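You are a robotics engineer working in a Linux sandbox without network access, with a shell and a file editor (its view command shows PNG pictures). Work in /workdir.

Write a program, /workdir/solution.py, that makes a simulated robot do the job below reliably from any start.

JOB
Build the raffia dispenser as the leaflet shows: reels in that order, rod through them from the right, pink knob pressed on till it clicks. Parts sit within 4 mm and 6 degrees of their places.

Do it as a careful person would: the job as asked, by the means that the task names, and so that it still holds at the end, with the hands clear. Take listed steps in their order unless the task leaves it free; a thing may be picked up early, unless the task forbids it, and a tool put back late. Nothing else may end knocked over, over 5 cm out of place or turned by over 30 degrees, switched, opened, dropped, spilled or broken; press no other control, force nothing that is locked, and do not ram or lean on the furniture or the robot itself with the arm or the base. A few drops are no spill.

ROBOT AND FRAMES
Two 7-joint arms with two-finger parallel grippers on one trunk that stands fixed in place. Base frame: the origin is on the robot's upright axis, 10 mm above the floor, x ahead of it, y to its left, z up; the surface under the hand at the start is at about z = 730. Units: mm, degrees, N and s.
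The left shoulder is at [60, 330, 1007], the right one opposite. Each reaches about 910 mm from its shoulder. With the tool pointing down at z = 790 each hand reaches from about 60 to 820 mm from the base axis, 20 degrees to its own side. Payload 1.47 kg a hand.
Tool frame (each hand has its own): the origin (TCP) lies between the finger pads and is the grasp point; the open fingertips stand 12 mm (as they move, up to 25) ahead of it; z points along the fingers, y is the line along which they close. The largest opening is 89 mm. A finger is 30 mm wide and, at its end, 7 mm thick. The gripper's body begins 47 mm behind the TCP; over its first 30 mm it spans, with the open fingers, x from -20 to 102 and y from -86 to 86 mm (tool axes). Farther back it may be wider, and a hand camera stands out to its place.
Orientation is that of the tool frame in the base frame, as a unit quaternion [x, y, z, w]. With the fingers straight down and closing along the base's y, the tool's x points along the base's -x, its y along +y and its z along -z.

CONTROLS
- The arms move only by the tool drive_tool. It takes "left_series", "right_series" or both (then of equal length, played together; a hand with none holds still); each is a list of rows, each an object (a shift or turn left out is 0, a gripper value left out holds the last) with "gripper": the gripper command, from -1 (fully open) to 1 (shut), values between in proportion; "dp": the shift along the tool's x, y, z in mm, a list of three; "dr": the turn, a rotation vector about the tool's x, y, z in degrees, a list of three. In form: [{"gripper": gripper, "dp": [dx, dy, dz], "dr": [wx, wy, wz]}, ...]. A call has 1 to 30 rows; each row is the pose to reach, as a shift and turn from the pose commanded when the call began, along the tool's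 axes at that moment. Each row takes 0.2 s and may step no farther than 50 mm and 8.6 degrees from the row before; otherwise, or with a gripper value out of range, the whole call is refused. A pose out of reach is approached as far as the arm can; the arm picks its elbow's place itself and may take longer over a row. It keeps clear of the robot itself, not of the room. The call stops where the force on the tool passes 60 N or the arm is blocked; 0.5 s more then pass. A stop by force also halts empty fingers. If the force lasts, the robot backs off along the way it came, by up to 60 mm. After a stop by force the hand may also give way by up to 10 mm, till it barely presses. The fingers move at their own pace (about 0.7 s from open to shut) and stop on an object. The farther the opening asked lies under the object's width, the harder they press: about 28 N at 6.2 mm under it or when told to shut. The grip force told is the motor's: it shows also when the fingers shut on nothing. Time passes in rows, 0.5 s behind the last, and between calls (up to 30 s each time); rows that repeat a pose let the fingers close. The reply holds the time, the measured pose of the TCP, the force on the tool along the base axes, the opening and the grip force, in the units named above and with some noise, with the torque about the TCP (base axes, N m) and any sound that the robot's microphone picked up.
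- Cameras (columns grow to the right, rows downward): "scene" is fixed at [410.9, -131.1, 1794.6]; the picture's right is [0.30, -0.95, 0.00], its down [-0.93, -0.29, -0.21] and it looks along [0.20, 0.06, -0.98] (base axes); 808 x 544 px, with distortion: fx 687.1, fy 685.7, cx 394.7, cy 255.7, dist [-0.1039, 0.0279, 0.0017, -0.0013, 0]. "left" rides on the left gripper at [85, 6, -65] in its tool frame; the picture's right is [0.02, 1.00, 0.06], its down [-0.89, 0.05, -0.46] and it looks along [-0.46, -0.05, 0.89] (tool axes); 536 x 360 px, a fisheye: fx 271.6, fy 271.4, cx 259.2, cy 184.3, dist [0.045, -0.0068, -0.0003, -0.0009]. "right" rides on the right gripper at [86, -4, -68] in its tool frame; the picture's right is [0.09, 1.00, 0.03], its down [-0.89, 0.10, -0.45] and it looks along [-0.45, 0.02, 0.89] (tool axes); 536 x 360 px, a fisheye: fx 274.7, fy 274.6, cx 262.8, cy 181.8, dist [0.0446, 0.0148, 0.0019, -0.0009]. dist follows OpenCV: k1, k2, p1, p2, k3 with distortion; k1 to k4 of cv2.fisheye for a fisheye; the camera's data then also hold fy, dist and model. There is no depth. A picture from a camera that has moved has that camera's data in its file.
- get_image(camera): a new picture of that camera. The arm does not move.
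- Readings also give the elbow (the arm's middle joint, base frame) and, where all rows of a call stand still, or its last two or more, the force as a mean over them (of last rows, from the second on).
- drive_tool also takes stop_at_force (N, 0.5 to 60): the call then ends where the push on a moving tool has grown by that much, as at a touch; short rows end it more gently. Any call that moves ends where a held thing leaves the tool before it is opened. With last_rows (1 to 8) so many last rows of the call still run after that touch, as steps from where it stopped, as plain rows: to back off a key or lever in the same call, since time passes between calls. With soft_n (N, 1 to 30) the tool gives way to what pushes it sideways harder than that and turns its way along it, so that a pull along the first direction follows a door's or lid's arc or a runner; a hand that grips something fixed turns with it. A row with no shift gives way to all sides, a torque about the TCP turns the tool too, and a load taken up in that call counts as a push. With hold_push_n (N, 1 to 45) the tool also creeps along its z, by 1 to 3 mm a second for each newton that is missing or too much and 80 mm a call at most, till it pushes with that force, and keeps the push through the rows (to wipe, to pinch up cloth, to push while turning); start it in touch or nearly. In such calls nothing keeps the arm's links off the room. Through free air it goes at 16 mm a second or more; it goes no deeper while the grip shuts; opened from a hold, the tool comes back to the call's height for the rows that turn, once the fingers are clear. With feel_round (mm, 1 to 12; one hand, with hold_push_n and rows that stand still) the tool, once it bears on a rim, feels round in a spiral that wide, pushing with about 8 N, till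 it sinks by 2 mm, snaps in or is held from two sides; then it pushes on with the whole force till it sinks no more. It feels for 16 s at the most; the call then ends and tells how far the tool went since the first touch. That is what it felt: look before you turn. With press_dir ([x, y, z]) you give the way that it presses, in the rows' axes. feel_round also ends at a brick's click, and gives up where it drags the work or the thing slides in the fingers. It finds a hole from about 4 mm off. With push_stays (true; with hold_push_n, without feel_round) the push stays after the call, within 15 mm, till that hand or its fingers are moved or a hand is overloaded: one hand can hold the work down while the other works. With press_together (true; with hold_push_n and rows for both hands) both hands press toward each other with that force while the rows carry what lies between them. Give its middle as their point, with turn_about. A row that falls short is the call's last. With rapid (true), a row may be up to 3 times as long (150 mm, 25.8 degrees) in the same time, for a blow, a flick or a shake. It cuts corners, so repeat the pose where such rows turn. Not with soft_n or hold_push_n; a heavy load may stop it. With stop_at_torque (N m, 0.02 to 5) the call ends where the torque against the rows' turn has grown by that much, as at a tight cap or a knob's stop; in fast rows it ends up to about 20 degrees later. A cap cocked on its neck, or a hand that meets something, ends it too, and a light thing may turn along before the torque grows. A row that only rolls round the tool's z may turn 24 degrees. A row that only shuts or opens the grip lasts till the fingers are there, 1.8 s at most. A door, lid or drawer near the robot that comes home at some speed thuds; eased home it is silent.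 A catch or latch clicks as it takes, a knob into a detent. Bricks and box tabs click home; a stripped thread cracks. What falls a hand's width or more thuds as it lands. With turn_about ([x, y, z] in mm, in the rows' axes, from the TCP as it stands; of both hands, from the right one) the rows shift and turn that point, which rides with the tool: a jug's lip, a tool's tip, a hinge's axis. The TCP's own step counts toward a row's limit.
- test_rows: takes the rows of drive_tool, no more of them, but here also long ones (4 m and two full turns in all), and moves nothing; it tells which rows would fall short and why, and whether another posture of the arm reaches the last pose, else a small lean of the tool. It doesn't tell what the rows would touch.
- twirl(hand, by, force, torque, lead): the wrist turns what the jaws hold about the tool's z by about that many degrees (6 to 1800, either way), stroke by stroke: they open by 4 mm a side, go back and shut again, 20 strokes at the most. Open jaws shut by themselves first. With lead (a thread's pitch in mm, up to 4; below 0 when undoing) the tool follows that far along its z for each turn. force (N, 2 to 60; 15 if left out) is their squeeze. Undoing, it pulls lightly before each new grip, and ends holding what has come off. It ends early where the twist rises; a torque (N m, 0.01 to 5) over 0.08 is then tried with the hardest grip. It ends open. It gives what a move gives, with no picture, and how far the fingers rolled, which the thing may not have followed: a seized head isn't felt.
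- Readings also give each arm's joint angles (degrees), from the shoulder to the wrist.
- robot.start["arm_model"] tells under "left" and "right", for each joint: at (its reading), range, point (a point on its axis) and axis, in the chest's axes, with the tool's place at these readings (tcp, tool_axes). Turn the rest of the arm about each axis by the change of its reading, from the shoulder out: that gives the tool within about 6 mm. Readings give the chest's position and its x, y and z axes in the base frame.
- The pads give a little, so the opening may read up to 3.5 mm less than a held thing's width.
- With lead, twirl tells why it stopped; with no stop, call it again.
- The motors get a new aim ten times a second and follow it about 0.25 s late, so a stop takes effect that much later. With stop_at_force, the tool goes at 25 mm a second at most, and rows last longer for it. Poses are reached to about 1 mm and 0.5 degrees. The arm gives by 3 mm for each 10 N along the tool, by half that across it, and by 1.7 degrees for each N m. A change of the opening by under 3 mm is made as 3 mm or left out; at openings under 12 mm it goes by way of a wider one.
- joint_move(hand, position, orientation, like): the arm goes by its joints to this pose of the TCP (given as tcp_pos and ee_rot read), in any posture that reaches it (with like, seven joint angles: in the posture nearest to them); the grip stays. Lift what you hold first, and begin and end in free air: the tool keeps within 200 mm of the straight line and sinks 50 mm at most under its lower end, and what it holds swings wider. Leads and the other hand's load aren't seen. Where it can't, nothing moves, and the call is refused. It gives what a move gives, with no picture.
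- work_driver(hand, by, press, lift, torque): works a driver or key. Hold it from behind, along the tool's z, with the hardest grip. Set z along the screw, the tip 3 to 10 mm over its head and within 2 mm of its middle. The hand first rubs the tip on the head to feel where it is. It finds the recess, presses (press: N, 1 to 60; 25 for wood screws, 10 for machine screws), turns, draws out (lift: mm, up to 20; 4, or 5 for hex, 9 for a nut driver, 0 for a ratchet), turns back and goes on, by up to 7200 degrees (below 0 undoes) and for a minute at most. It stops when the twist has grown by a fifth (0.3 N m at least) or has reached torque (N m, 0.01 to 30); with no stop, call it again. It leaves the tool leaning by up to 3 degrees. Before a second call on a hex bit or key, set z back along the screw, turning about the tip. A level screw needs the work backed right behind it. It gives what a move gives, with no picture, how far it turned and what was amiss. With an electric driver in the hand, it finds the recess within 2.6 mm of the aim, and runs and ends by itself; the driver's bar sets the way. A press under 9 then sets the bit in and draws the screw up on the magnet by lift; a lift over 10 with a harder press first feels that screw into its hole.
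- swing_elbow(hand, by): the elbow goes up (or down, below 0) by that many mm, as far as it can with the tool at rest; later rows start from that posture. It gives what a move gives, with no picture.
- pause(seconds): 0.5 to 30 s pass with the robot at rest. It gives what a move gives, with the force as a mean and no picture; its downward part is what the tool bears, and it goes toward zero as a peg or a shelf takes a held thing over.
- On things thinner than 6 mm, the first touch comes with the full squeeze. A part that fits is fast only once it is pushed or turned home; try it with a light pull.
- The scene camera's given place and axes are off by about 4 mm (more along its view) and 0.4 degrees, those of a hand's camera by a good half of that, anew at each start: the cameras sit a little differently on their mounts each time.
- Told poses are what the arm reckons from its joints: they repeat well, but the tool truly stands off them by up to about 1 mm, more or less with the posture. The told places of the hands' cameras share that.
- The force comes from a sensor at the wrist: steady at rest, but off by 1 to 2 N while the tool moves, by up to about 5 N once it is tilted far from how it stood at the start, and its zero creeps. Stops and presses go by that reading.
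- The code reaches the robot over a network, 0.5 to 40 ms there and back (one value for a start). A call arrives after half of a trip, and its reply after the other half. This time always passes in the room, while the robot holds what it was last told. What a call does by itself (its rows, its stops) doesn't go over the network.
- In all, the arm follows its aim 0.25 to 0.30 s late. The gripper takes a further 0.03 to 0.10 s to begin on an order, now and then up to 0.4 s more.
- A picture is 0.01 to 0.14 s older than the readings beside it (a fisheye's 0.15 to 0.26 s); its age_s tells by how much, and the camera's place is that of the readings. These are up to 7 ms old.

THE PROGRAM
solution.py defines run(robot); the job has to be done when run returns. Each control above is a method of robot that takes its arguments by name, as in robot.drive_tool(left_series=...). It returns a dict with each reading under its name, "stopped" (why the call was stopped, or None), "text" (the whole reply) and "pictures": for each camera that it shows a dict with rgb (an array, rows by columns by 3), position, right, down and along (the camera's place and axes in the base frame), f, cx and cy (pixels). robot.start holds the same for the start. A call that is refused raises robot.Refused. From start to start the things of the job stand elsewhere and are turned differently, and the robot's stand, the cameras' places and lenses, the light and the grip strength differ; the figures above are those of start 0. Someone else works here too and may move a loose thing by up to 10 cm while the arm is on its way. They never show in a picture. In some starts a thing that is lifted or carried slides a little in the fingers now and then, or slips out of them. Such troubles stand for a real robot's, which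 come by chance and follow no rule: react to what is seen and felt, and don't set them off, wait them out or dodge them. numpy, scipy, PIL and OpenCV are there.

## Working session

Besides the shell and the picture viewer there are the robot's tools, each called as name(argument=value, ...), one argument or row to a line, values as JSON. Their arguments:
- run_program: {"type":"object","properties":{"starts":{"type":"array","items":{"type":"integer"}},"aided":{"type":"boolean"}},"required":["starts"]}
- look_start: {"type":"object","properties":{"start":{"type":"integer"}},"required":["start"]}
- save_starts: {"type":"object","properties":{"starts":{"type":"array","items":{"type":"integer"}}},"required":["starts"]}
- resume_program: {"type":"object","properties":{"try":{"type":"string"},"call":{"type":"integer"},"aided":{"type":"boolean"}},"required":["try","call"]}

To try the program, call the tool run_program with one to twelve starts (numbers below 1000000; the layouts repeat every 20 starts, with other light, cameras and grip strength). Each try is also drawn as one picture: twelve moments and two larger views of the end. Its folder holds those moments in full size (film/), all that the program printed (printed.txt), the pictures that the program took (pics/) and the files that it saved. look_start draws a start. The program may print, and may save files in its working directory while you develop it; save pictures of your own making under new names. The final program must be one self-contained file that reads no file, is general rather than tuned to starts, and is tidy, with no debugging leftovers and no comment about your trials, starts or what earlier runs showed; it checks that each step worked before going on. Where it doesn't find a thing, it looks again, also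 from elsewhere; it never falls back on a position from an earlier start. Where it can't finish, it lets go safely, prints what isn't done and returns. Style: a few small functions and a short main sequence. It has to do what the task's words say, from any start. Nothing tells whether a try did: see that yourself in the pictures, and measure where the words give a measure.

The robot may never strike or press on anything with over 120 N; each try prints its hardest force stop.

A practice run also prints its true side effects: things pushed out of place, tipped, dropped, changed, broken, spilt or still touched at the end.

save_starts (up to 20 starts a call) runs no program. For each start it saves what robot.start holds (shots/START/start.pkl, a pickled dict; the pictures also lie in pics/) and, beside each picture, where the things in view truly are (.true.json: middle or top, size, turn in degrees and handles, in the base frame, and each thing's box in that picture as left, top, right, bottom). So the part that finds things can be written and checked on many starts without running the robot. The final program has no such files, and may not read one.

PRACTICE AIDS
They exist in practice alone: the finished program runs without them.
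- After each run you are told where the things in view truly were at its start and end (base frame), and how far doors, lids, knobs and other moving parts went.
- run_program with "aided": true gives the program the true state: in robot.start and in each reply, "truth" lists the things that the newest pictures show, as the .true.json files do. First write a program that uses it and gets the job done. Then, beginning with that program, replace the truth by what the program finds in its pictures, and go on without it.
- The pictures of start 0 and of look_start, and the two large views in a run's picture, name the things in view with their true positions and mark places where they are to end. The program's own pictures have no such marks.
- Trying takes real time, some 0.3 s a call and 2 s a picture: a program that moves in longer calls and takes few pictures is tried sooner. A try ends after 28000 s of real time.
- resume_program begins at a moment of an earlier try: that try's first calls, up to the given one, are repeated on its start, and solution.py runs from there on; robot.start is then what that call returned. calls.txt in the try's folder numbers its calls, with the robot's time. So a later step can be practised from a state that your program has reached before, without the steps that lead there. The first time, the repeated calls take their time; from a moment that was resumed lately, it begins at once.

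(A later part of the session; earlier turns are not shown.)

```bash
cd /workdir && ls && ls dev && cat solution.py && sed -n 1,420p dev/sol.py
```

```text
dev
pics
runs
shots
solution.py
start0
Pb.pkl
Pb3.pkl
__pycache__
a.png
b.png
cam.py
col.py
d14.pkl
e.py
ed.py
efit.py
fb.py
fb2.py
ff.py
ff2.py
fp.py
lib0.py
m0.png
m1.png
main_wrapper.py
mk14.py
mont.py
o1
o2
ortho.py
pp.py
reel.png
rl.py
scatter.py
slides.py
sol.py
sol_v1.py
sol_v2.py
sol_v3.py
sol_v4.py
t1.py
t2.py
t3.py
t4.py
t5.py
t6.py
t7.py
t8.py
upright.png
wrap.py
import sys,pickle,traceback; sys.path.insert(0,'/workdir/dev')
import sol
from sol import *
from wrap import Log,restore
def run(robot):
    robot=Log(robot); out=sys.stdout; sys.stdout=open('out.txt','w')
    try:
        R,L,site=sol.run(robot)
    except Failure as e: print('FAIL',e,file=out)
    except Exception: print(traceback.format_exc()[-400:],file=out)
    finally: robot.save(); sys.stdout.close(); sys.stdout=out
    print(*[l for l in open('out.txt') if l.startswith('RETRY')],end='')
"""Builds the raffia dispenser: uprights, reels in the leaflet's order, rod, knob."""
from collections import namedtuple
from copy import copy
from functools import partial
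from itertools import permutations, product

import cv2
import numpy as np
from numpy.linalg import inv, norm
from scipy.spatial.transform import Rotation

X, Y, Z = np.eye(3)
BENCH = 762
SLOT_Y, BAY_PITCH, AXIS_HEIGHT, PLATE_THICKNESS = 86.1, 30.6, 31.5, 15.4


class Failure(Exception):
    pass


Fit = namedtuple("Fit", "pose scale support")


def shift(x=0.0, y=0.0, z=0.0):
    pose = np.eye(4)
    pose[:3, 3] = x, y, z
    return pose


def turn(degrees):
    pose = np.eye(4)
    pose[:3, :3] = Rotation.from_rotvec(degrees, degrees=True).as_matrix()
    return pose


def angles(pose):
    return Rotation.from_matrix(pose[:3, :3]).as_rotvec(degrees=True)


def at(pose):
    return pose[:3, 3]


def apply(pose, points):
    return np.asarray(points) @ pose[:3, :3].T + at(pose)


def unit(vectors):
    return vectors / (norm(vectors, axis=-1, keepdims=True) + 1e-12)


def grid(reach, step, *axes):
    steps = np.arange(-reach, reach + step / 2, step)
    return np.stack(np.meshgrid(*[steps] * len(axes)), -1).reshape(-1, len(axes)) @ np.array(axes)


# ---- outlines

def line(start, end, count):
    start, way = np.array(start, float), np.subtract(end, start)
    return np.c_[start + np.outer(np.arange(count) + 0.5, way) / count, np.tile(unit(way), (count, 1))]


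def circle(y, radius, count):
    angle = (np.arange(count) + 0.5) * 2 * np.pi / count
    cos, sin = np.cos(angle), np.sin(angle)
    return np.c_[radius * cos, np.full(count, y), radius * sin, -sin, np.zeros(count), cos]


def rim(eye, y, radius, count, face=0):
    edges = circle(y, radius, count)
    if face * (eye[1] - y) > 0.1 * norm(eye):
        return edges
    return edges[edges[:, [0, 2]] @ eye[[0, 2]] > radius ** 2]


def flanks(eye, start, end, radius, count):
    spread = np.arccos(min(radius / np.hypot(eye[0], eye[2]), 1))
    sides = np.arctan2(eye[2], eye[0]) + np.array([-spread, spread])
    return [line((x, start, z), (x, end, z), count) for x, z in radius * np.c_[np.cos(sides), np.sin(sides)]]


def hidden(eye, points, box):
    cuts = (np.array(box) - eye) / (points - eye + 1e-9)[..., None, :]
    return cuts.min(-2).max(-1).clip(0) < cuts.max(-2).min(-1).clip(max=1)


def finger_outline(eye):
    edges = []
    for side, tip, back, outer in (-1, 11.45, -14.9, 51.8), (1, 10.35, -13.3, 52.5):
        pad = side * 44.4
        edges += [line((-12, pad, tip), (10, pad, tip), 12), line((back, pad, -16), (back, pad, 8), 12),
                  line((15, side * 47.6, 11.15), (15, side * 50.6, 11.15), 4),
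                  line((15, side * outer, -3), (15, side * outer, 9), 8)]
    return edges


def plate_outline(eye):
    edges = []
    for side in -1, 1:
        z = -PLATE_THICKNESS * (side * eye[0] > 45)
        edges += [line((side * 45, side * y, z), (side * 45, side * (y + 4 * count), z), count)
                  for y, count in ((-102, 5), (-35, 34))]
        z = -PLATE_THICKNESS * (side * eye[1] > 107.5)
        edges += [line((x * 23, side * 107.5, z), (x * 39, side * 107.5, z), 8) for x in (-1, 1)]
    return edges


def base_outline(fitted, eye):
    edges = plate_outline(eye)
    for side in -1, 1:
        if side * eye[0] > 42:
            edges += [line((side * x, -76, z), (side * x, 76, z), 12) for x, z in ((25.9, 0), (26.1, 14.2), (22.1, 14.3))]
        if side * eye[1] > 70:
            middle = side * SLOT_Y
            edges += [line((-13, y, 0), (13, y, 0), 10) for y in (middle - 5.3, middle + 5.3)]
            edges += [line((x, middle - 4, 0), (x, middle + 4, 0), 4) for x in (-14.3, 14.3)]
    edges = np.vstack(edges)
    for part in fitted:
        place = np.array([0, part.y, AXIS_HEIGHT])
        edges = edges[~hidden(eye - place, edges[:, :3] - place, part.box)]
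        if part.name == "upright":
            edges = np.vstack([edges, np.vstack(upright_outline(eye - place)) + [*place, 0, 0, 0]])
    return [edges]


def upright_outline(eye):
    edges, crown = [], np.array([0, 0, 7.4, 0, 0, 0])
    for side in -1, 1:
        y, facing = side * 5, side * eye[1] - 5 > 0.1 * norm(eye)
        arch = rim(eye - crown[:3], y, 23.7, 40, side)
        edges.append(arch[arch[:, 2] > 0] + crown)
        edges += [line((x, y, -30), (x, y, 6), 10) for x in (-23.7, 23.7) if facing or eye[0] / x > 1]
        if facing:
            edges += [circle(y, 5.65, 14), line((-23, y, -AXIS_HEIGHT), (23, y, -AXIS_HEIGHT), 8)]
        if side * eye[0] > 24:
            edges.append(line((side * 23.7, -4, -AXIS_HEIGHT), (side * 23.7, 4, -AXIS_HEIGHT), 4))
    return edges + [flank + crown for flank in flanks(eye - crown[:3], -4, 4, 23.7, 4) if flank[0, 2] > 0]


def reel_outline(eye):
    return [rim(eye, side * 13.05, 26.85, 48, side) for side in (-1, 1)] + flanks(eye, -10, 10, 25.3, 8)


def rod_outline(eye):
    collar = rim(eye, -87.4, 10.7, 24, 1)
    return (flanks(eye, -82, 104, 5.1, 50) + flanks(eye, -108, -89, 10.8, 6)
            + [collar[~hidden(eye, collar[:, :3], [(-6, -87, -6), (6, 110, 6)])],
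               rim(eye, -110.3, 9.8, 16, -1), rim(eye, 110.3, 2.5, 8, 1)])


def knob_outline(eye):
    cap = circle(-11.2, 9.6, 28)
    edges = flanks(eye, -8, 11, 10.9, 8) + [rim(eye, 12, 10.9, 28, 1)]
    edges.append(cap[(cap[:, [0, 2]] @ eye[[0, 2]] > 0) == (eye[1] > -11)])
    if eye[1] - 12 > 0.3 * norm(eye):
        edges.append(circle(10.7, 5.2, 12))
    return edges


# ---- seeing

def camera_pose(picture):
    pose = shift(*picture["position"])
    pose[:3, :3] = Rotation.from_matrix(np.array([picture[k] for k in ("right", "down", "along")]).T).as_matrix()
    return pose


def fingertip(opening):
    return np.sqrt(55 ** 2 - (opening / 2 - 9) ** 2) - 30.3


class View:
    def __init__(self, picture, camera, tool, opening):
        self.camera, self.tool = camera, tool
        pad, tip = opening / 2, fingertip(opening)
        self.obstacles = [(tool @ turn(yaw * Z), box) for yaw in (0, 180) for box in (
            [(-15, pad, -99), (15, pad + 9, tip)], [(-18, max(pad - 4, 0), -99), (18, 90, tip - 38)])]
        self.focal = np.array([picture["f"], picture["fy"]])
        self.centre = np.array([picture["cx"], picture["cy"]])
        self.distortion = np.array(picture["dist"], float)
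        self.rgb = np.asarray(picture["rgb"], np.float32)

    def silhouette(self, patch):
        """The same view with nothing in it but the patch."""
        twin = copy(self)
        twin.rgb = np.zeros_like(self.rgb)
        twin.rgb[patch[:, 1], patch[:, 0]] = 30
        twin.rgb = cv2.GaussianBlur(twin.rgb, (0, 0), 1)
        return twin

    def pixels(self, points):
        local = apply(inv(self.camera), points)
        angle = np.arctan2(norm(local[..., :2], axis=-1), local[..., 2])
        bent = angle * np.polyval(np.r_[self.distortion[::-1], 1], angle ** 2)
        return unit(local[..., :2]) * bent[..., None] * self.focal + self.centre

    def ground(self, pixels, height):
        bent = ((np.reshape(pixels, (-1, 1, 2)) - self.centre) / self.focal)
        flat = cv2.fisheye.undistortPoints(bent, np.eye(3), self.distortion)[:, 0]
        rays = np.c_[flat, np.ones(len(flat))] @ self.camera[:3, :3].T
        return at(self.camera) + rays * (height - at(self.camera)[2]) / np.minimum(rays[:, 2:], -1e-3)

    def shows(self, points):
        pixels = self.pixels(points)
        clear = ((pixels > 5) & (pixels < np.array(self.rgb.shape[1::-1]) - 6)).all(-1)
        clear &= norm((pixels - self.centre) / self.focal, axis=-1) < 1.03
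        for pose, box in self.obstacles:
            clear &= ~hidden(apply(inv(pose), at(self.camera)), apply(inv(pose), points), box)
        return clear


def sample(image, pixels, method=cv2.INTER_LINEAR):
    return cv2.remap(image, pixels.astype(np.float32), None, method, borderMode=cv2.BORDER_REPLICATE)


def trace(view, outline, pose, scale):
    edges = np.vstack(outline(apply(inv(pose), at(view.camera)) / scale))
    if outline is not finger_outline:
        edges = edges[view.shows(apply(pose, edges[:, :3] * scale))]
    points = edges[:, :3] * scale
    along = unit(view.pixels(apply(pose, points + 0.1 * edges[:, 3:])) - view.pixels(apply(pose, points)))
    return points, along @ [[0, 1], [-1, 0]]


def search(views, outline, poses, shifts, scale):
    """The poses, each with the shift that lays its outline best on the pictures' edges; the best come first."""
    scores, counts = np.zeros((len(poses), len(shifts))), np.full(len(poses), 10)
    for view in views:
        slopes = np.gradient(cv2.GaussianBlur(np.log(view.rgb + 30), (0, 0), 1.3), axis=(1, 0))
        for i, pose in enumerate(poses):
            points, across = trace(view, outline, pose, scale)
            if len(points) >= 12:
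                pixels = view.pixels(apply(pose, points) + shifts[:, None])
                slope = sum(sample(slopes[axis], pixels) * across[:, axis, None] for axis in (0, 1))
                scores[i] += np.tanh(norm(slope, axis=-1) / 0.08).sum(1)
                counts[i] += len(points)
    return [shift(*shifts[scores[i].argmax()]) @ poses[i] for i in np.argsort(-scores.max(1) / counts)]


def nearest_edges(view, pixels, across, span):
    steps = np.arange(-span - 1, span + 1.1, 0.5)
    lines = pixels[:, None] + across[:, None] * steps[:, None]
    along = (across @ [[0, 1], [-1, 0]])[:, None]
    strip = np.array([sample(view.rgb, lines + k * along, cv2.INTER_CUBIC) for k in range(-2, 3)])
    slope = norm((strip[:, :, 3:] - strip[:, :, :-3]).mean(0), axis=2) / 1.5
    slant = norm((strip[3:, :, 1:] + strip[3:, :, :-1] - strip[:2, :, 1:] - strip[:2, :, :-1]).mean(0), axis=2) / 6
    peaks = slope[:, 1:-1] >= np.max([slope[:, :-2], slope[:, 2:], 2.5 * slant[:, 2:-2].clip(1)], 0)
    places = steps[1:-4] + 0.75
    best = (peaks * slope[:, 1:-1] * np.exp(-1.5 * (places / span) ** 2)).argmax(1)
    before, peak, after = (slope[np.arange(len(best)), best + k] for k in range(3))
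    offset = places[best] + 0.25 * (before - after) / (before - 2 * peak + after - 1e-6)
    return np.where(peaks.any(1), offset, np.nan)


def edge_rates(view, pose, points, across):
    """How fast each edge point crosses the picture as the part shifts, turns, grows or the camera swivels."""
    tool = inv(pose) @ view.tool
    motions = [X, Y, Z] + [np.cross(np.radians(axis), points) for axis in (X, Y, Z)] + [points / 100]
    motions += [np.cross(points - at(tool), np.radians(axis)) for axis in tool[:3, :3].T]
    pixels = view.pixels(apply(pose, points))
    return np.transpose([((view.pixels(apply(pose, points + motion / 10)) - pixels) * across).sum(1) * 10
                         for motion in motions])


def refine(views, outline, pose, scale, freedom, spans=(4, 3, 2, 2)):
    """freedom: expected error along and about the part's axes (mm, degrees), in size (per cent), in camera aim."""
    freedom = np.r_[freedom, np.zeros(10 - len(freedom))]
    total, support = np.zeros(10), 0.0
    for span in spans:
        rates, offsets = [], []
        for view in views:
            points, across = trace(view, outline, pose, scale)
            if len(points) >= 12:
                rates.append(edge_rates(view, pose, points, across))
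                offsets.append(nearest_edges(view, view.pixels(apply(pose, points)), across, span))
        if not rates:
            return Fit(pose, scale, 0.0)
        offsets = np.concatenate(offsets)
        found = np.isfinite(offsets)
        rates, offsets, step = np.vstack(rates)[found] * freedom, offsets[found], np.zeros(10)
        for width in np.geomspace(span, span / 5, 8):
            weighted = rates.T / (1 + ((offsets - rates @ step) / width) ** 2)
            step = np.linalg.solve(weighted @ rates + np.eye(10), weighted @ offsets - total)
        support = (abs(offsets - rates @ step) < 0.9).sum() / len(found)
        total, step = total + step, step * freedom
        pose, scale = pose @ shift(*step[:3]) @ turn(step[3:6]), scale * (1 + step[6] / 100)
        for view in views:
            view.camera = view.tool @ turn(step[7:]) @ inv(view.tool) @ view.camera
    return Fit(pose, scale, support)


def match(view, outline, poses, shifts, scale, freedom):
    fits = [refine([view], outline, pose, scale, freedom) for pose in search([view], outline, poses, shifts, scale)[:3]]
    return max(fits, key=lambda fit: fit.support)


def tints(view, reference):
    """Each pixel's colour against a reference colour, as a complex number: hue is its angle, strength its size."""
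    red, green, blue = np.moveaxis(np.log((cv2.GaussianBlur(view.rgb, (0, 0), 1) + 5) / (reference + 5)), 2, 0)
    return red - (green + blue) / 2 + 0.866j * (green - blue)


def patches(view, reference, colour, least=25):
    tint, (low, high, weakest) = tints(view, reference), COLOURS[colour]
    mask = ((np.angle(tint, deg=True) - low) % 360 < high - low) & (abs(tint) > weakest) & (view.rgb.max(2) > 18)
    count, labels, stats, _ = cv2.connectedComponentsWithStats(mask.astype(np.uint8))
    return [np.argwhere(labels == i)[:, ::-1] for i in range(1, count) if stats[i, cv2.CC_STAT_AREA] >= least]


INKS = {"red": (-0.7, -1.45, -1.5), "yellow": (-0.55, -0.75, -1.55), "green": (-1.4, -1.0, -1.4),
        "blue": (-1.5, -1.3, -0.9), "purple": (-1.15, -1.45, -0.95)}
COLOURS = {"red": (-10, 16, 0.7), "yellow": (43, 65, 0.7), "green": (80, 140, 0.3), "blue": (190, 240, 0.3),
           "purple": (-90, -48, 0.3), "pink": (-40, -3, 0.25), "wood": (22, 46, 0.37), "brown": (5, 42, 0.25)}


def board_colour(view):
    """The bluest of what lies under the hand: the board, which serves as the reference for all colours."""
    table = grid(150, 10, X, 2 * Y) + (at(view.tool)[0] + 50, at(view.tool)[1], BENCH)
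    colours = sample(view.rgb, view.pixels(table[view.shows(table)])[None])[0]
    blueness = (colours[:, 2] + 5) / (colours[:, 0] + 5)
    return np.median(colours[blueness >= np.percentile(blueness, 75)], 0)


def footprint(view, patch, height):
    """The patch as a rectangle at that height: its pose, with y along it, its length and its width."""
    (x, y), sides, angle = cv2.minAreaRect(view.ground(patch, height)[:, :2].astype(np.float32))
    yaw = (angle + (0 if sides[0] > sides[1] else 90)) % 180 - 90
    return shift(x, y, height) @ turn(yaw * Z), max(sides), min(sides)


def spot_base(view, height=BENCH, scales=(0.88, 0.95, 1.02), fitted=()):
    """The base, as the brown patch that has its silhouette, or None."""
    fits, freedom = [], (9, 9, 0, 0, 0, 3, 5 * (len(scales) > 1))
    for patch in patches(view, board_colour(view), "brown", 800):
        pose, length, width = footprint(view, patch, height)
        if 170 < length < 310 and 70 < width < 160:
            poses, shape = [pose @ turn(yaw * Z) for yaw in range(-12, 13, 3)], view.silhouette(patch)
            fits += [match(shape, plate_outline, poses, grid(30, 2.5, X, Y), scale, freedom) for scale in scales]
    for fit in sorted(fits, key=lambda fit: -fit.support):
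        if fit.support > 0.5 and len(trace(view, plate_outline, fit.pose, fit.scale)[0]) > 70:
            poses = [fit.pose @ turn(yaw * Z) for yaw in range(-2, 3)]
            sizes = fit.scale * np.linspace(0.94, 1.06, 7) if len(scales) > 1 else scales
            return max((match(view, partial(base_outline, fitted), poses, grid(8, 1, X, Y), size, freedom)
                        for size in sizes), key=lambda fit: fit.support)
    return None


# ---- moving

DOWN = turn(180 * Y)
POSTURES = {"left": [45, -40, -35, 130, -25, 90, -135], "right": [-60, 40, 90, 115, -50, 70, -135]}


def facing(yaw, lean=0.0, side=0.0):
    return turn(side * X) @ turn(-lean * Y) @ turn(yaw * Z) @ DOWN


class Hand:
    def __init__(self, robot, side):
        self.robot, self.side, self.snapped, self.load = robot, side, False, None
        self.outward = 1 if side == "left" else -1
        self.note(robot.start)
        self.aim = self.pose
        self.mount = self.told_mount = inv(self.pose) @ camera_pose(robot.start["pictures"][side])
        self.shoulder = np.add(robot.start["chest position"], robot.start["arm_model"][side]["point"][0])

    def note(self, reply):
        self.pose = shift(*reply[self.side + "_tcp_pos"])
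        self.pose[:3, :3] = Rotation.from_quat(reply[self.side + "_ee_rot"]).as_matrix()
        self.opening = reply[self.side + "_opening"]
        self.force = np.array(reply[self.side + "_force"])
        self.snapped |= any(sound in reply["text"].partition("heard")[2] for sound in ("snap", "click"))
        return reply

    def view(self, picture):
        tool = camera_pose(picture) @ inv(self.told_mount)
        tool[:3, 3] = at(self.pose)
        return View(picture, tool @ self.mount, tool, self.opening)

    def look(self):
        self.note(self.robot.pause(seconds=1))
        return self.view(self.robot.get_image(camera=self.side)["pictures"][self.side])

    def look_from(self, goal, opening=None):
        self.move(goal, opening=opening)
        return self.look()

    def calibrate(self, view):
        fit = match(view, finger_outline, [view.tool], grid(10, 1, X, Y, Z), 1, (3, 3, 3))
        if fit.support > 0.6:
            self.mount = inv(fit.pose) @ view.camera
            view.camera = view.tool @ self.mount
        return fit.support > 0.6

    def stretch(self, pose):
        way = apply(inv(pose), self.shoulder) + 247 * Z
        return np.hypot(norm(way[:2]) - 76, way[2])

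    def heading(self, pose):
        """The tool's yaw, counted within the turn that the wrist can make at that place."""
        way = at(pose) - self.shoulder
        middle = np.degrees(np.arctan2(way[1], way[0])) + 150 * self.outward
        yaw = np.degrees(np.arctan2(-pose[1, 0] - pose[0, 1], pose[1, 1] - pose[0, 0]))
        return (yaw - middle + 180) % 360 - 180 + middle

    def rows(self, goal, count):
        way = inv(self.aim) @ goal
        return [{"dp": (at(way) * part).tolist(), "dr": (angles(way) * part).tolist()}
                for part in np.arange(1, count + 1) / count]

    def drive(self, goal, step=40, opening=None, **options):
        way = inv(self.aim) @ goal
        rows = self.rows(goal, min(int(max(norm(at(way)) / step, norm(angles(way)) / 8)) + 1, 30))
        if opening is not None:
            rows[0]["gripper"] = 1 - 2 * opening / 89
        reply = self.note(self.robot.drive_tool(**{self.side + "_series": rows}, **options))
        self.aim = self.pose if "commanded pose" in reply["text"] else goal
        if "left the tool" in (reply["stopped"] or ""):
            self.load = None
```

```bash
cd /workdir && sed -n 420,900p dev/sol.py
```

```text
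            self.load = None
            raise Failure("the part slipped out of the fingers")
        return reply

    def move(self, goal, step=40, opening=None):
        swing = self.heading(goal) - self.heading(self.aim)
        if abs(swing) > 140:
            self.drive(shift(*(at(self.aim) + at(goal)) / 2) @ turn(swing / 2 * Z) @ turn(angles(self.aim)), step, opening)
        reply = self.drive(goal, step, opening)
        miss = inv(goal) @ self.pose
        if reply["stopped"] or norm(at(miss)) > 4 or norm(angles(miss)) > 2:
            self.aim = self.pose
            raise Failure("the %s hand did not get where it should" % self.side)
        self.aim = goal @ shift(*at(miss) / 3) @ turn(angles(miss) / 3)

    def grip(self, opening):
        self.drive(self.aim, opening=opening)

    def unfold(self, goal):
        self.note(self.robot.joint_move(hand=self.side, position=at(goal).tolist(), like=POSTURES[self.side],
                                        orientation=Rotation.from_matrix(goal[:3, :3]).as_quat().tolist()))
        self.aim = goal

    def rise(self, height, step=40):
        if at(self.aim)[2] < height:
            self.move(shift(z=height - at(self.aim)[2]) @ self.aim, step)

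    def feel(self, goal, force, step=3):
        """Goes toward the goal and a little past it, till something keeps resisting; gives the distance left."""
        way = unit(at(goal) - at(self.aim))
        while True:
            before = (at(goal) - at(self.pose)) @ way
            stopped = self.drive(shift(*2 * way) @ goal, step, stop_at_force=force)["stopped"]
            short = (at(goal) - at(self.pose)) @ way
            if not stopped or short < 1.5 or before - short < 1 or self.snapped:
                return short

    def easiest(self, options, poses):
        """The first option that does not overstretch the arm in any of its poses, else the one that does least."""
        return min(options, key=lambda option: max(625, *[self.stretch(shift(z=60) @ pose) for pose in poses(option)]))


# ---- the job

Part = namedtuple("Part", "name colour y outline length width rest box aside slide")
UPRIGHT = Part("upright", "wood", SLOT_Y, upright_outline, 70, 10, 32, [(-25, -7, -46), (25, 7, 32)],
               (0, -45, 60), (1.5, 0.3, 4, 0.3, 1.5, 0.3))
REEL = Part("reel", None, 0, reel_outline, 52, 54, 14.3, [(-28, -14, -28), (28, 14, 28)],
            (0, -25, 65), (0.3, 1.5, 4, 2, 0, 0.3))
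ROD = Part("rod", "wood", -4, rod_outline, 221, 22, 4.7, [(-11, -112, -11), (11, 112, 11)],
           (0, 95, 100), (0.3, 2, 4, 3, 0, 0.5))
KNOB = Part("knob", "pink", 104.6, knob_outline, 26, 22, -0.4, [(-12, -13, -12), (12, 13, 12)],
            (0, 35, 70), (0.3, 0.7, 4, 0.5, 0, 0.3))
STATIONS = {"upright": (10, 100, 0), "reel": (-30, 170, 0), "rod": (-70, -230, -20), "knob": (-125, 110, 60)}


class Site:
    """The base's pose, the kit's size and the parts fitted so far."""

    def __init__(self, pose, scale):
        self.pose, self.scale, self.fitted = pose, scale, []

    def place(self, x, y, z):
        return self.pose @ shift(*np.multiply((x, y, z), self.scale))

    def seat(self, part):
        return self.place(0, part.y, AXIS_HEIGHT) @ turn(180 * Z * (part.name == "knob"))

    def height(self, z):
        return at(self.pose)[2] + z * self.scale

    def local(self, points):
        return apply(inv(self.pose), points) / self.scale

    def board_colour(self, view):
        points = apply(self.place(-40, 0, -PLATE_THICKNESS), grid(130, 5, X, 2.9 * Y))
        return np.median(sample(view.rgb, view.pixels(points[view.shows(points)])[None])[0], 0)

    def follow(self, view, height=0.0):
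        """Updates the base's pose; tells whether it still stood where it was."""
        fit = refine([view], partial(base_outline, self.fitted), self.pose, self.scale, (1, 1, height, 0, 0, 0.3))
        print("follow", at(inv(self.pose) @ fit.pose), angles(inv(self.pose) @ fit.pose)[2].round(2), round(fit.support, 2))
        if fit.support > 0.55:
            self.pose = fit.pose
        return fit.support > 0.55


def survey(hand, rough):
    """Measures the base from several sides, which also gives the kit's size and the camera's aim."""
    hand.unfold(rough @ shift(0, 0, 230) @ facing(0, 15))
    views = [hand.look(), hand.look_from(rough @ shift(10, 0, 110) @ facing(0))]
    fits = [spot_base(view) for view in views]
    if None in fits:
        raise Failure("the base is not where it seemed to be")
    system = np.vstack([np.c_[np.eye(3), (at(view.camera) - at(fit.pose)) / fit.scale] for view, fit in zip(views, fits)])
    *middle, scale = np.linalg.lstsq(system, np.concatenate([at(view.camera) for view in views]), rcond=None)[0]
    pose = shift(*middle) @ turn(angles(fits[-1].pose))
    views += [hand.look_from(pose @ shift(30, y, 92) @ facing(0)) for y in (-82, 82)]
    fit = refine(views, partial(base_outline, ()), pose, scale, (5, 5, 5, 0, 0, 2, 3, 0.3, 0.3, 0.3))
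    print("site", at(fit.pose), angles(fit.pose), fit.scale, fit.support)
    if fit.support < 0.65:
        raise Failure("the views of the base do not agree")
    hand.mount = inv(views[0].tool) @ views[0].camera
    return Site(fit.pose, fit.scale)


def paper_colour(view, pixel):
    around = sample(view.rgb, (pixel + grid(36, 2, (1, 0), (0, 1)))[None])[0]
    return np.median(around[around.sum(1) >= np.percentile(around.sum(1), 70)], 0)


def colour_rows(view, site):
    """For each green patch behind the board, the best way to read it as one of five reels in a row, with its misfit."""
    smooth = cv2.GaussianBlur(view.rgb, (0, 0), 1)
    for green in (patch.mean(0) for patch in patches(view, site.board_colour(view), "green", 12)):
        if site.local(view.ground(green, site.height(0)))[0, 0] > 125:
            pitches = grid(12, 0.5, (1, 0), (0, 0.5)) + (18, 0)
            spots = green - pitches[:, None] * np.arange(-4, 5)[:, None]
            inks = np.log((sample(smooth, spots) + 5) / (paper_colour(view, green) + 5))
            for order in permutations(INKS):
                first = 4 - order.index("green")
                errors = (inks[:, first:first + 5] - [INKS[name] for name in order]).reshape(-1, 15)
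                yield norm(errors - 0.7 * errors.mean(1, keepdims=True), axis=1).min(), order


def read_leaflet(hand, site):
    """The reels' colours from left to right."""
    readings = []
    for y, doubt in (-40, 0.22), (50, 0.28), (-130, 0.5):
        readings += colour_rows(hand.look_from(site.place(0, y, 190) @ facing(0, 30)), site)
        print("leaflet", [(round(float(m), 2), "".join(c[0] for c in o)) for m, o in sorted(readings)[:5]])
        if readings and min(readings)[0] < doubt:
            return min(readings)[1]
    raise Failure("the order of the reels could not be read from the leaflet")


def spot(view, site, part):
    """Where the loose part seems to lie, the likeliest place first."""
    fits = []
    for patch in patches(view, site.board_colour(view), part.colour):
        pose, length, _ = footprint(view, patch, site.height(part.rest))
        place = site.local(at(pose))
        built_in = hidden(site.local(at(view.camera)), place, [(-30, -95, 0), (30, 95, 62 * bool(site.fitted))])
        if 0.5 < length / part.length < 1.7 and place[0] < 125 and not built_in:
            poses = [shift(*at(pose)) @ turn(angles(site.pose))]
            fits.append(match(view, part.outline, poses, grid(24, 1.5, X, Y), site.scale, (3, 3, 0.5, 0, 0, 3)))
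            print("  spot", part.name, site.local(at(fits[-1].pose)), round(fits[-1].support, 2), round(length))
    return [fit.pose for fit in sorted(fits, key=lambda fit: -fit.support) if fit.support > 0.3]


def attitudes(part):
    """Turns that cover the ways in which the part may have come to lie."""
    tilts, step = {"upright": ([(0, 0), (0, 90), (30, 0), (60, 0), *product((75, 90, 105), (-15, 0, 15)),
                                (120, 0), (90, -35), (90, 35), (90, -60), (90, 60)], 15),
                   "reel": ([(tilt, 0) for tilt in range(0, 91, 15)], 15),
                   "knob": ([(tilt, 0) for tilt in range(0, 91, 30)], 20),
                   "rod": ([(-2, 0), (8, 0)], 2)}[part.name]
    return [turn(yaw * Z) @ turn(roll * Y) @ turn(tilt * X) for tilt, roll in tilts for yaw in range(0, 360, step)]


def examine(views, site, part, rough):
    guesses, ray = [], rough - at(views[0].camera)
    for height in -6, 10, 26:
        middle = rough + ray * (site.height(height) - rough[2]) / ray[2]
        poses = [shift(*middle) @ attitude for attitude in attitudes(part)]
        guesses += search(views[:1], part.outline, poses, grid(24, 3, X, Y), site.scale)[:15]
    guesses = search(views, part.outline, guesses, grid(3, 1, X, Y, 3 * unit(ray)), site.scale)[:12]
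    freedom = (5, 5, 5, 8, 8 * (part.name == "upright"), 8)
    fits = [refine(views, part.outline, pose, site.scale, freedom, (8, 6, 4, 3, 2, 2)) for pose in guesses]
    return max(fits, key=lambda fit: fit.support)


def grips(site, part):
    """Poses of the tool in the part's frame, the most upright first."""
    s = site.scale
    if part.name == "upright":
        return [shift(z=15 * s) @ facing(0, lean) @ shift(z=-15) for lean in range(0, 33, 4)]
    if part.name == "reel":
        return [shift(y=-1.5) @ facing(-90, tilt / 2, tilt) @ shift(z=-11) for tilt in range(0, 22, 3)]
    if part.name == "rod":
        return [shift(y=-87.4 * s - 17) @ facing(-90, lean) @ shift(z=-13) for lean in range(0, 21, 4)]
    return [shift(y=12 * s - 20) @ facing(90) @ shift(z=-20.5)]


def find(hand, site, part):
    for x, y, yaw in [STATIONS[part.name]] * 2:
        hand.rise(site.height(130))
        view = hand.look_from(site.place(x, y, 190) @ facing(yaw), 89)
        for pose in spot(view, site, part)[:2]:
            grip = hand.easiest(grips(site, part), lambda grip: [pose @ grip, site.seat(part) @ grip])
            close = hand.look_from(pose @ shift(*part.aside) @ grip, part.width + 24)
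            fit = match(close, part.outline, [pose], grid(12, 1, X, Y), site.scale, (3, 3, 0.5, 0, 0, 3))
            print("close", part.name, site.local(at(fit.pose)), angles(inv(site.pose) @ fit.pose), round(fit.support, 2))
            if fit.support > 0.52:
                return fit.pose, grip
    raise Failure("the %s %s is nowhere to be seen" % (part.colour, part.name))


class Load:
    """A part in the fingers. grip is the tool's pose in the part's frame."""

    def __init__(self, hand, site, part):
        self.hand, self.site, self.part = hand, site, part
        pose, self.grip = find(hand, site, part)
        self.home, self.entry = pose @ self.grip, None
        hand.move(shift(z=45) @ pose @ self.grip)
        hand.move(shift(z=12) @ pose @ self.grip, 15)
        hand.drive(pose @ self.grip, 4, stop_at_force=8)
        hand.grip(0)
        if abs(hand.opening - part.width * site.scale) > 3.5:
            raise Failure("the fingers missed the " + part.name)
        hand.load, view = self, hand.look()
        fit = refine([view], part.outline, view.tool @ inv(self.grip), site.scale, part.slide)
        self.seen = inv(view.tool) @ fit.pose
        print("gripped", part.name, at(self.grip @ self.seen), angles(self.grip @ self.seen), round(fit.support, 2))
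        hand.rise(at(hand.aim)[2] + 18, 6)

    def goal(self):
        return self.site.seat(self.part) @ self.grip

    def look(self):
        """A picture, from which any slide of the part in the fingers is taken into account."""
        view = self.hand.look()
        pose, part = view.tool @ self.seen, self.part
        fit = refine([view], part.outline, pose, self.site.scale, part.slide)
        slid = match(view, part.outline, [pose], grid(6, 0.5, Z, view.tool[:3, 0] / 3) - 4 * Z, self.site.scale, part.slide)
        for f in fit, slid:
            print("held", part.name, at(inv(pose) @ f.pose), angles(inv(pose) @ f.pose), round(f.support, 2))
        slide = inv(pose) @ (slid if slid.support > fit.support + 0.05 else fit).pose
        if norm(apply(slide, part.box) - part.box, axis=1).max() > 2:
            self.seen, self.grip = self.seen @ slide, inv(slide) @ self.grip
        view.obstacles.append((view.tool @ self.seen, np.multiply(part.box, self.site.scale)))
        return view

    def insert(self, way, clear, depth, force, nudges, slack=2.5):
        """Feeds the part home from clear mm away. Where it catches, it backs out and tries a little to the side."""
        way, nudges = (np.array(vectors) @ self.site.pose[:3, :3].T for vectors in (way, nudges))
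        self.entry = shift(*-clear * way) @ self.goal()
        for nudge in nudges:
            self.hand.move(shift(*(nudge - clear * way)) @ self.goal(), 8)
            short = self.hand.feel(shift(*nudge) @ self.goal(), force)
            print("insert", self.part.name, nudge, round(short, 1))
            if short > slack:
                self.look()
                short = (at(self.goal()) - at(self.hand.pose)) @ way
            if short <= slack or self.hand.snapped:
                return
            clear = max(depth, short) + 4
            self.hand.move(shift(*(short - clear) * way) @ self.hand.aim, 5)
        raise Failure("the %s does not go home" % self.part.name)

    def release(self):
        self.hand.grip(self.part.width + 14)
        self.hand.load = None

    def put_back(self):
        if self.entry is not None:
            self.hand.move(self.entry, 5)
        self.hand.rise(self.site.height(130))
        self.hand.move(shift(z=(at(self.hand.aim) - at(self.home))[2]) @ self.home)
        self.hand.feel(self.home, 6)
        self.release()


def seated(view, site, part):
    seat = site.seat(part)
    view.obstacles += [(site.seat(other), np.multiply(other.box, site.scale))
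                       for other in site.fitted if other not in (part, ROD)]
    fit = refine([view], part.outline, seat, site.scale, (2, 2, 1, 1, 0, 1))
    print("check", part.name, at(inv(seat) @ fit.pose), angles(inv(seat) @ fit.pose), round(fit.support, 2))
    return fit.support > 0.4 and norm(at(inv(seat) @ fit.pose)) < 4


def confirm(hand, site, part):
    """Checks that the part is in its seat, if need be with a second look from elsewhere."""
    hand.rise(site.height(130))
    if not seated(hand.look(), site, part):
        view = hand.look_from(site.place(10, -95 if part is ROD else part.y, 130) @ facing(0), 89)
        if not (site.follow(view) and seated(view, site, part)):
            raise Failure("the %s is not in its seat" % part.name)


def set_down(hand, site, part):
    """Stands an upright in its slot or a reel in its bay."""
    load = Load(hand, site, part)
    over = 88 if part.name == "upright" else 78
    hand.rise(at(load.goal())[2] + over, 20)
    hand.move(shift(z=over) @ load.goal(), 25)
    if part.name == "upright":
        hand.move(shift(z=50) @ load.goal(), 25)
    site.follow(load.look())
    if part.name == "upright":
        load.insert(-Z, 40, 13, 10, [0 * Y, -1.2 * Y, 1.2 * Y, 2 * X, -2 * X, -2.2 * Y, 2.2 * Y, 4 * X, -4 * X], 4)
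    else:
        load.insert(-Z, 64, 17, 7, np.outer([0, -1.5, 1.5, -3, 3], Y), 4)
    load.release()


def thread_rod(hand, site):
    load = Load(hand, site, ROD)
    hand.rise(at(load.goal())[2] + 10, 10)
    clear = 204 * site.scale
    hand.move(site.seat(ROD) @ shift(0, -clear - 12, 10) @ load.grip, 20)
    load.look()
    load.insert(Y, clear, 0, 4, [0 * Z, 3 * Z, -3 * Z, 6 * Z, 3 * X, -3 * X, -6 * Z])
    load.release()


def drive_both(hands, goals, count):
    series = {hand.side + "_series": hand.rows(goal, count) for hand, goal in zip(hands, goals)}
    reply = hands[0].robot.drive_tool(**series)
    for hand, goal in zip(hands, goals):
        hand.note(reply)
        hand.aim = hand.pose if reply["stopped"] else goal


def press_together(hands, along, force):
    """Presses till the knob snaps on or the force is reached, steering so that the rod stays in place; eases off."""
    homes, reply = [at(hand.pose) for hand in hands], hands[0].robot.pause(seconds=0.5)
    for hand in hands:
        hand.note(reply)
        hand.aim = hand.pose
    for _ in range(45):
        if hands[1].snapped or max(hand.force @ along * hand.outward for hand in hands) > force:
            break
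        misses = [0.6 * (home - at(hand.pose)) for hand, home in zip(hands, homes)]
        drive_both(hands, [shift(*(miss + ((misses[0] - miss) @ along - hand.outward) * along)) @ hand.aim
                           for hand, miss in zip(hands, misses)], 1)
        print("press", np.array([hand.force @ along for hand in hands]), *[at(hand.pose) - home for hand, home in zip(hands, homes)])
    drive_both(hands, [shift(*0.3 * hand.outward * along) @ hand.pose for hand in hands], 12)
    print("eased", np.array([hand.force @ along for hand in hands]), *[at(hand.pose) - home for hand, home in zip(hands, homes)])
    for hand in hands:
        hand.aim = hand.pose


def press_knob(right, left, site):
    right.move(site.place(0, -240, 140) @ facing(-90), opening=0)
    own = copy(site)
    load = Load(left, own, KNOB)
    roll = left.easiest([turn(lean * Y) for lean in range(0, 31, 5)], lambda roll: [site.seat(KNOB) @ roll @ load.grip])
    load.grip, load.seen = roll @ load.grip, load.seen @ inv(roll)
    along = site.pose[:3, 1]
    left.rise(site.height(130))
    left.move(shift(*(80 * Z + 60 * along)) @ load.goal(), 25)
    left.move(shift(*(60 * Z - 10 * along)) @ load.goal(), 25)
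    own.follow(load.look(), 1)
    left.move(shift(*(60 * Z + 24 * along)) @ load.goal(), 25)
    head = site.seat(ROD) @ shift(y=-111 * site.scale - 15)
    back = right.easiest([head @ facing(-90, lean) @ shift(z=-15) for lean in range(0, 31, 5)], lambda pose: [pose])
    right.move(shift(*(80 * Z - 12 * along)) @ back)
    right.move(shift(*-12 * along) @ back, 15)
    print("head", right.feel(back, 2, 2))
    left.snapped = False
    load.insert(-Y, 24, 16, 3, [0 * Z, 2.5 * Z, -2.5 * Z, 2.5 * X, -2.5 * X, 5 * Z], 5)
    press_together((right, left), along, 10)
    load.release()
    left.move(shift(*26 * along) @ left.aim, 10)
    if not left.snapped:
        pusher = left.aim @ shift(z=6)
        left.move(pusher, opening=0)
        left.grip(0)
        print("pusher", left.feel(shift(*-14 * along) @ pusher, 3, 2))
        press_together((right, left), along, 48)
    for hand in right, left:
        hand.move(shift(*10 * hand.outward * along) @ hand.aim, 10)
        hand.rise(site.height(130))
    left.move(site.place(-100, 400, 220) @ facing(200))
    if not left.snapped:
        raise Failure("the knob did not click")


def recover(hand, site):
    """Lets go safely and takes the hand out of the way."""
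    hand.aim = hand.pose
    if hand.load:
        hand.load.put_back()
    elif hand.opening > 3:
        hand.grip(min(hand.opening + 14, 89))
    hand.rise(site.height(170), 15)
    hand.unfold(site.place(-120, 175 + 225 * hand.outward, 240) @ facing(0))


def fit_part(right, left, site, part):
    for tries_left in reversed(range(4)):
        try:
            if part is KNOB:
                return press_knob(right, left, site)
            return thread_rod(right, site) if part is ROD else set_down(right, site, part)
        except Failure as failure:
            print("RETRY", part.name, failure)
            for hand in (left, right) if part is KNOB else (right,):
                recover(hand, site)
            if not tries_left:
                raise


def run(robot):
    right, left = Hand(robot, "right"), Hand(robot, "left")
    first = right.view(robot.start["pictures"]["right"])
    print("calibrated", right.calibrate(first), left.calibrate(left.view(robot.start["pictures"]["left"])))
    rough = spot_base(first).pose
    left.unfold(shift(320, at(rough)[1] + 600, 1060) @ facing(30))
    site = survey(right, rough)
    order = read_leaflet(right, site)
    reels = [REEL._replace(colour=colour, y=(2 - bay) * BAY_PITCH) for bay, colour in enumerate(order)]
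    for part in [UPRIGHT._replace(y=-SLOT_Y), UPRIGHT, *reels, ROD, KNOB]:
        robot.keep(str(len(site.fitted)), right, left, site)
        fit_part(right, left, site, part)
        confirm(right, site, part)
        site.fitted.append(part)
    return right, left, site
```

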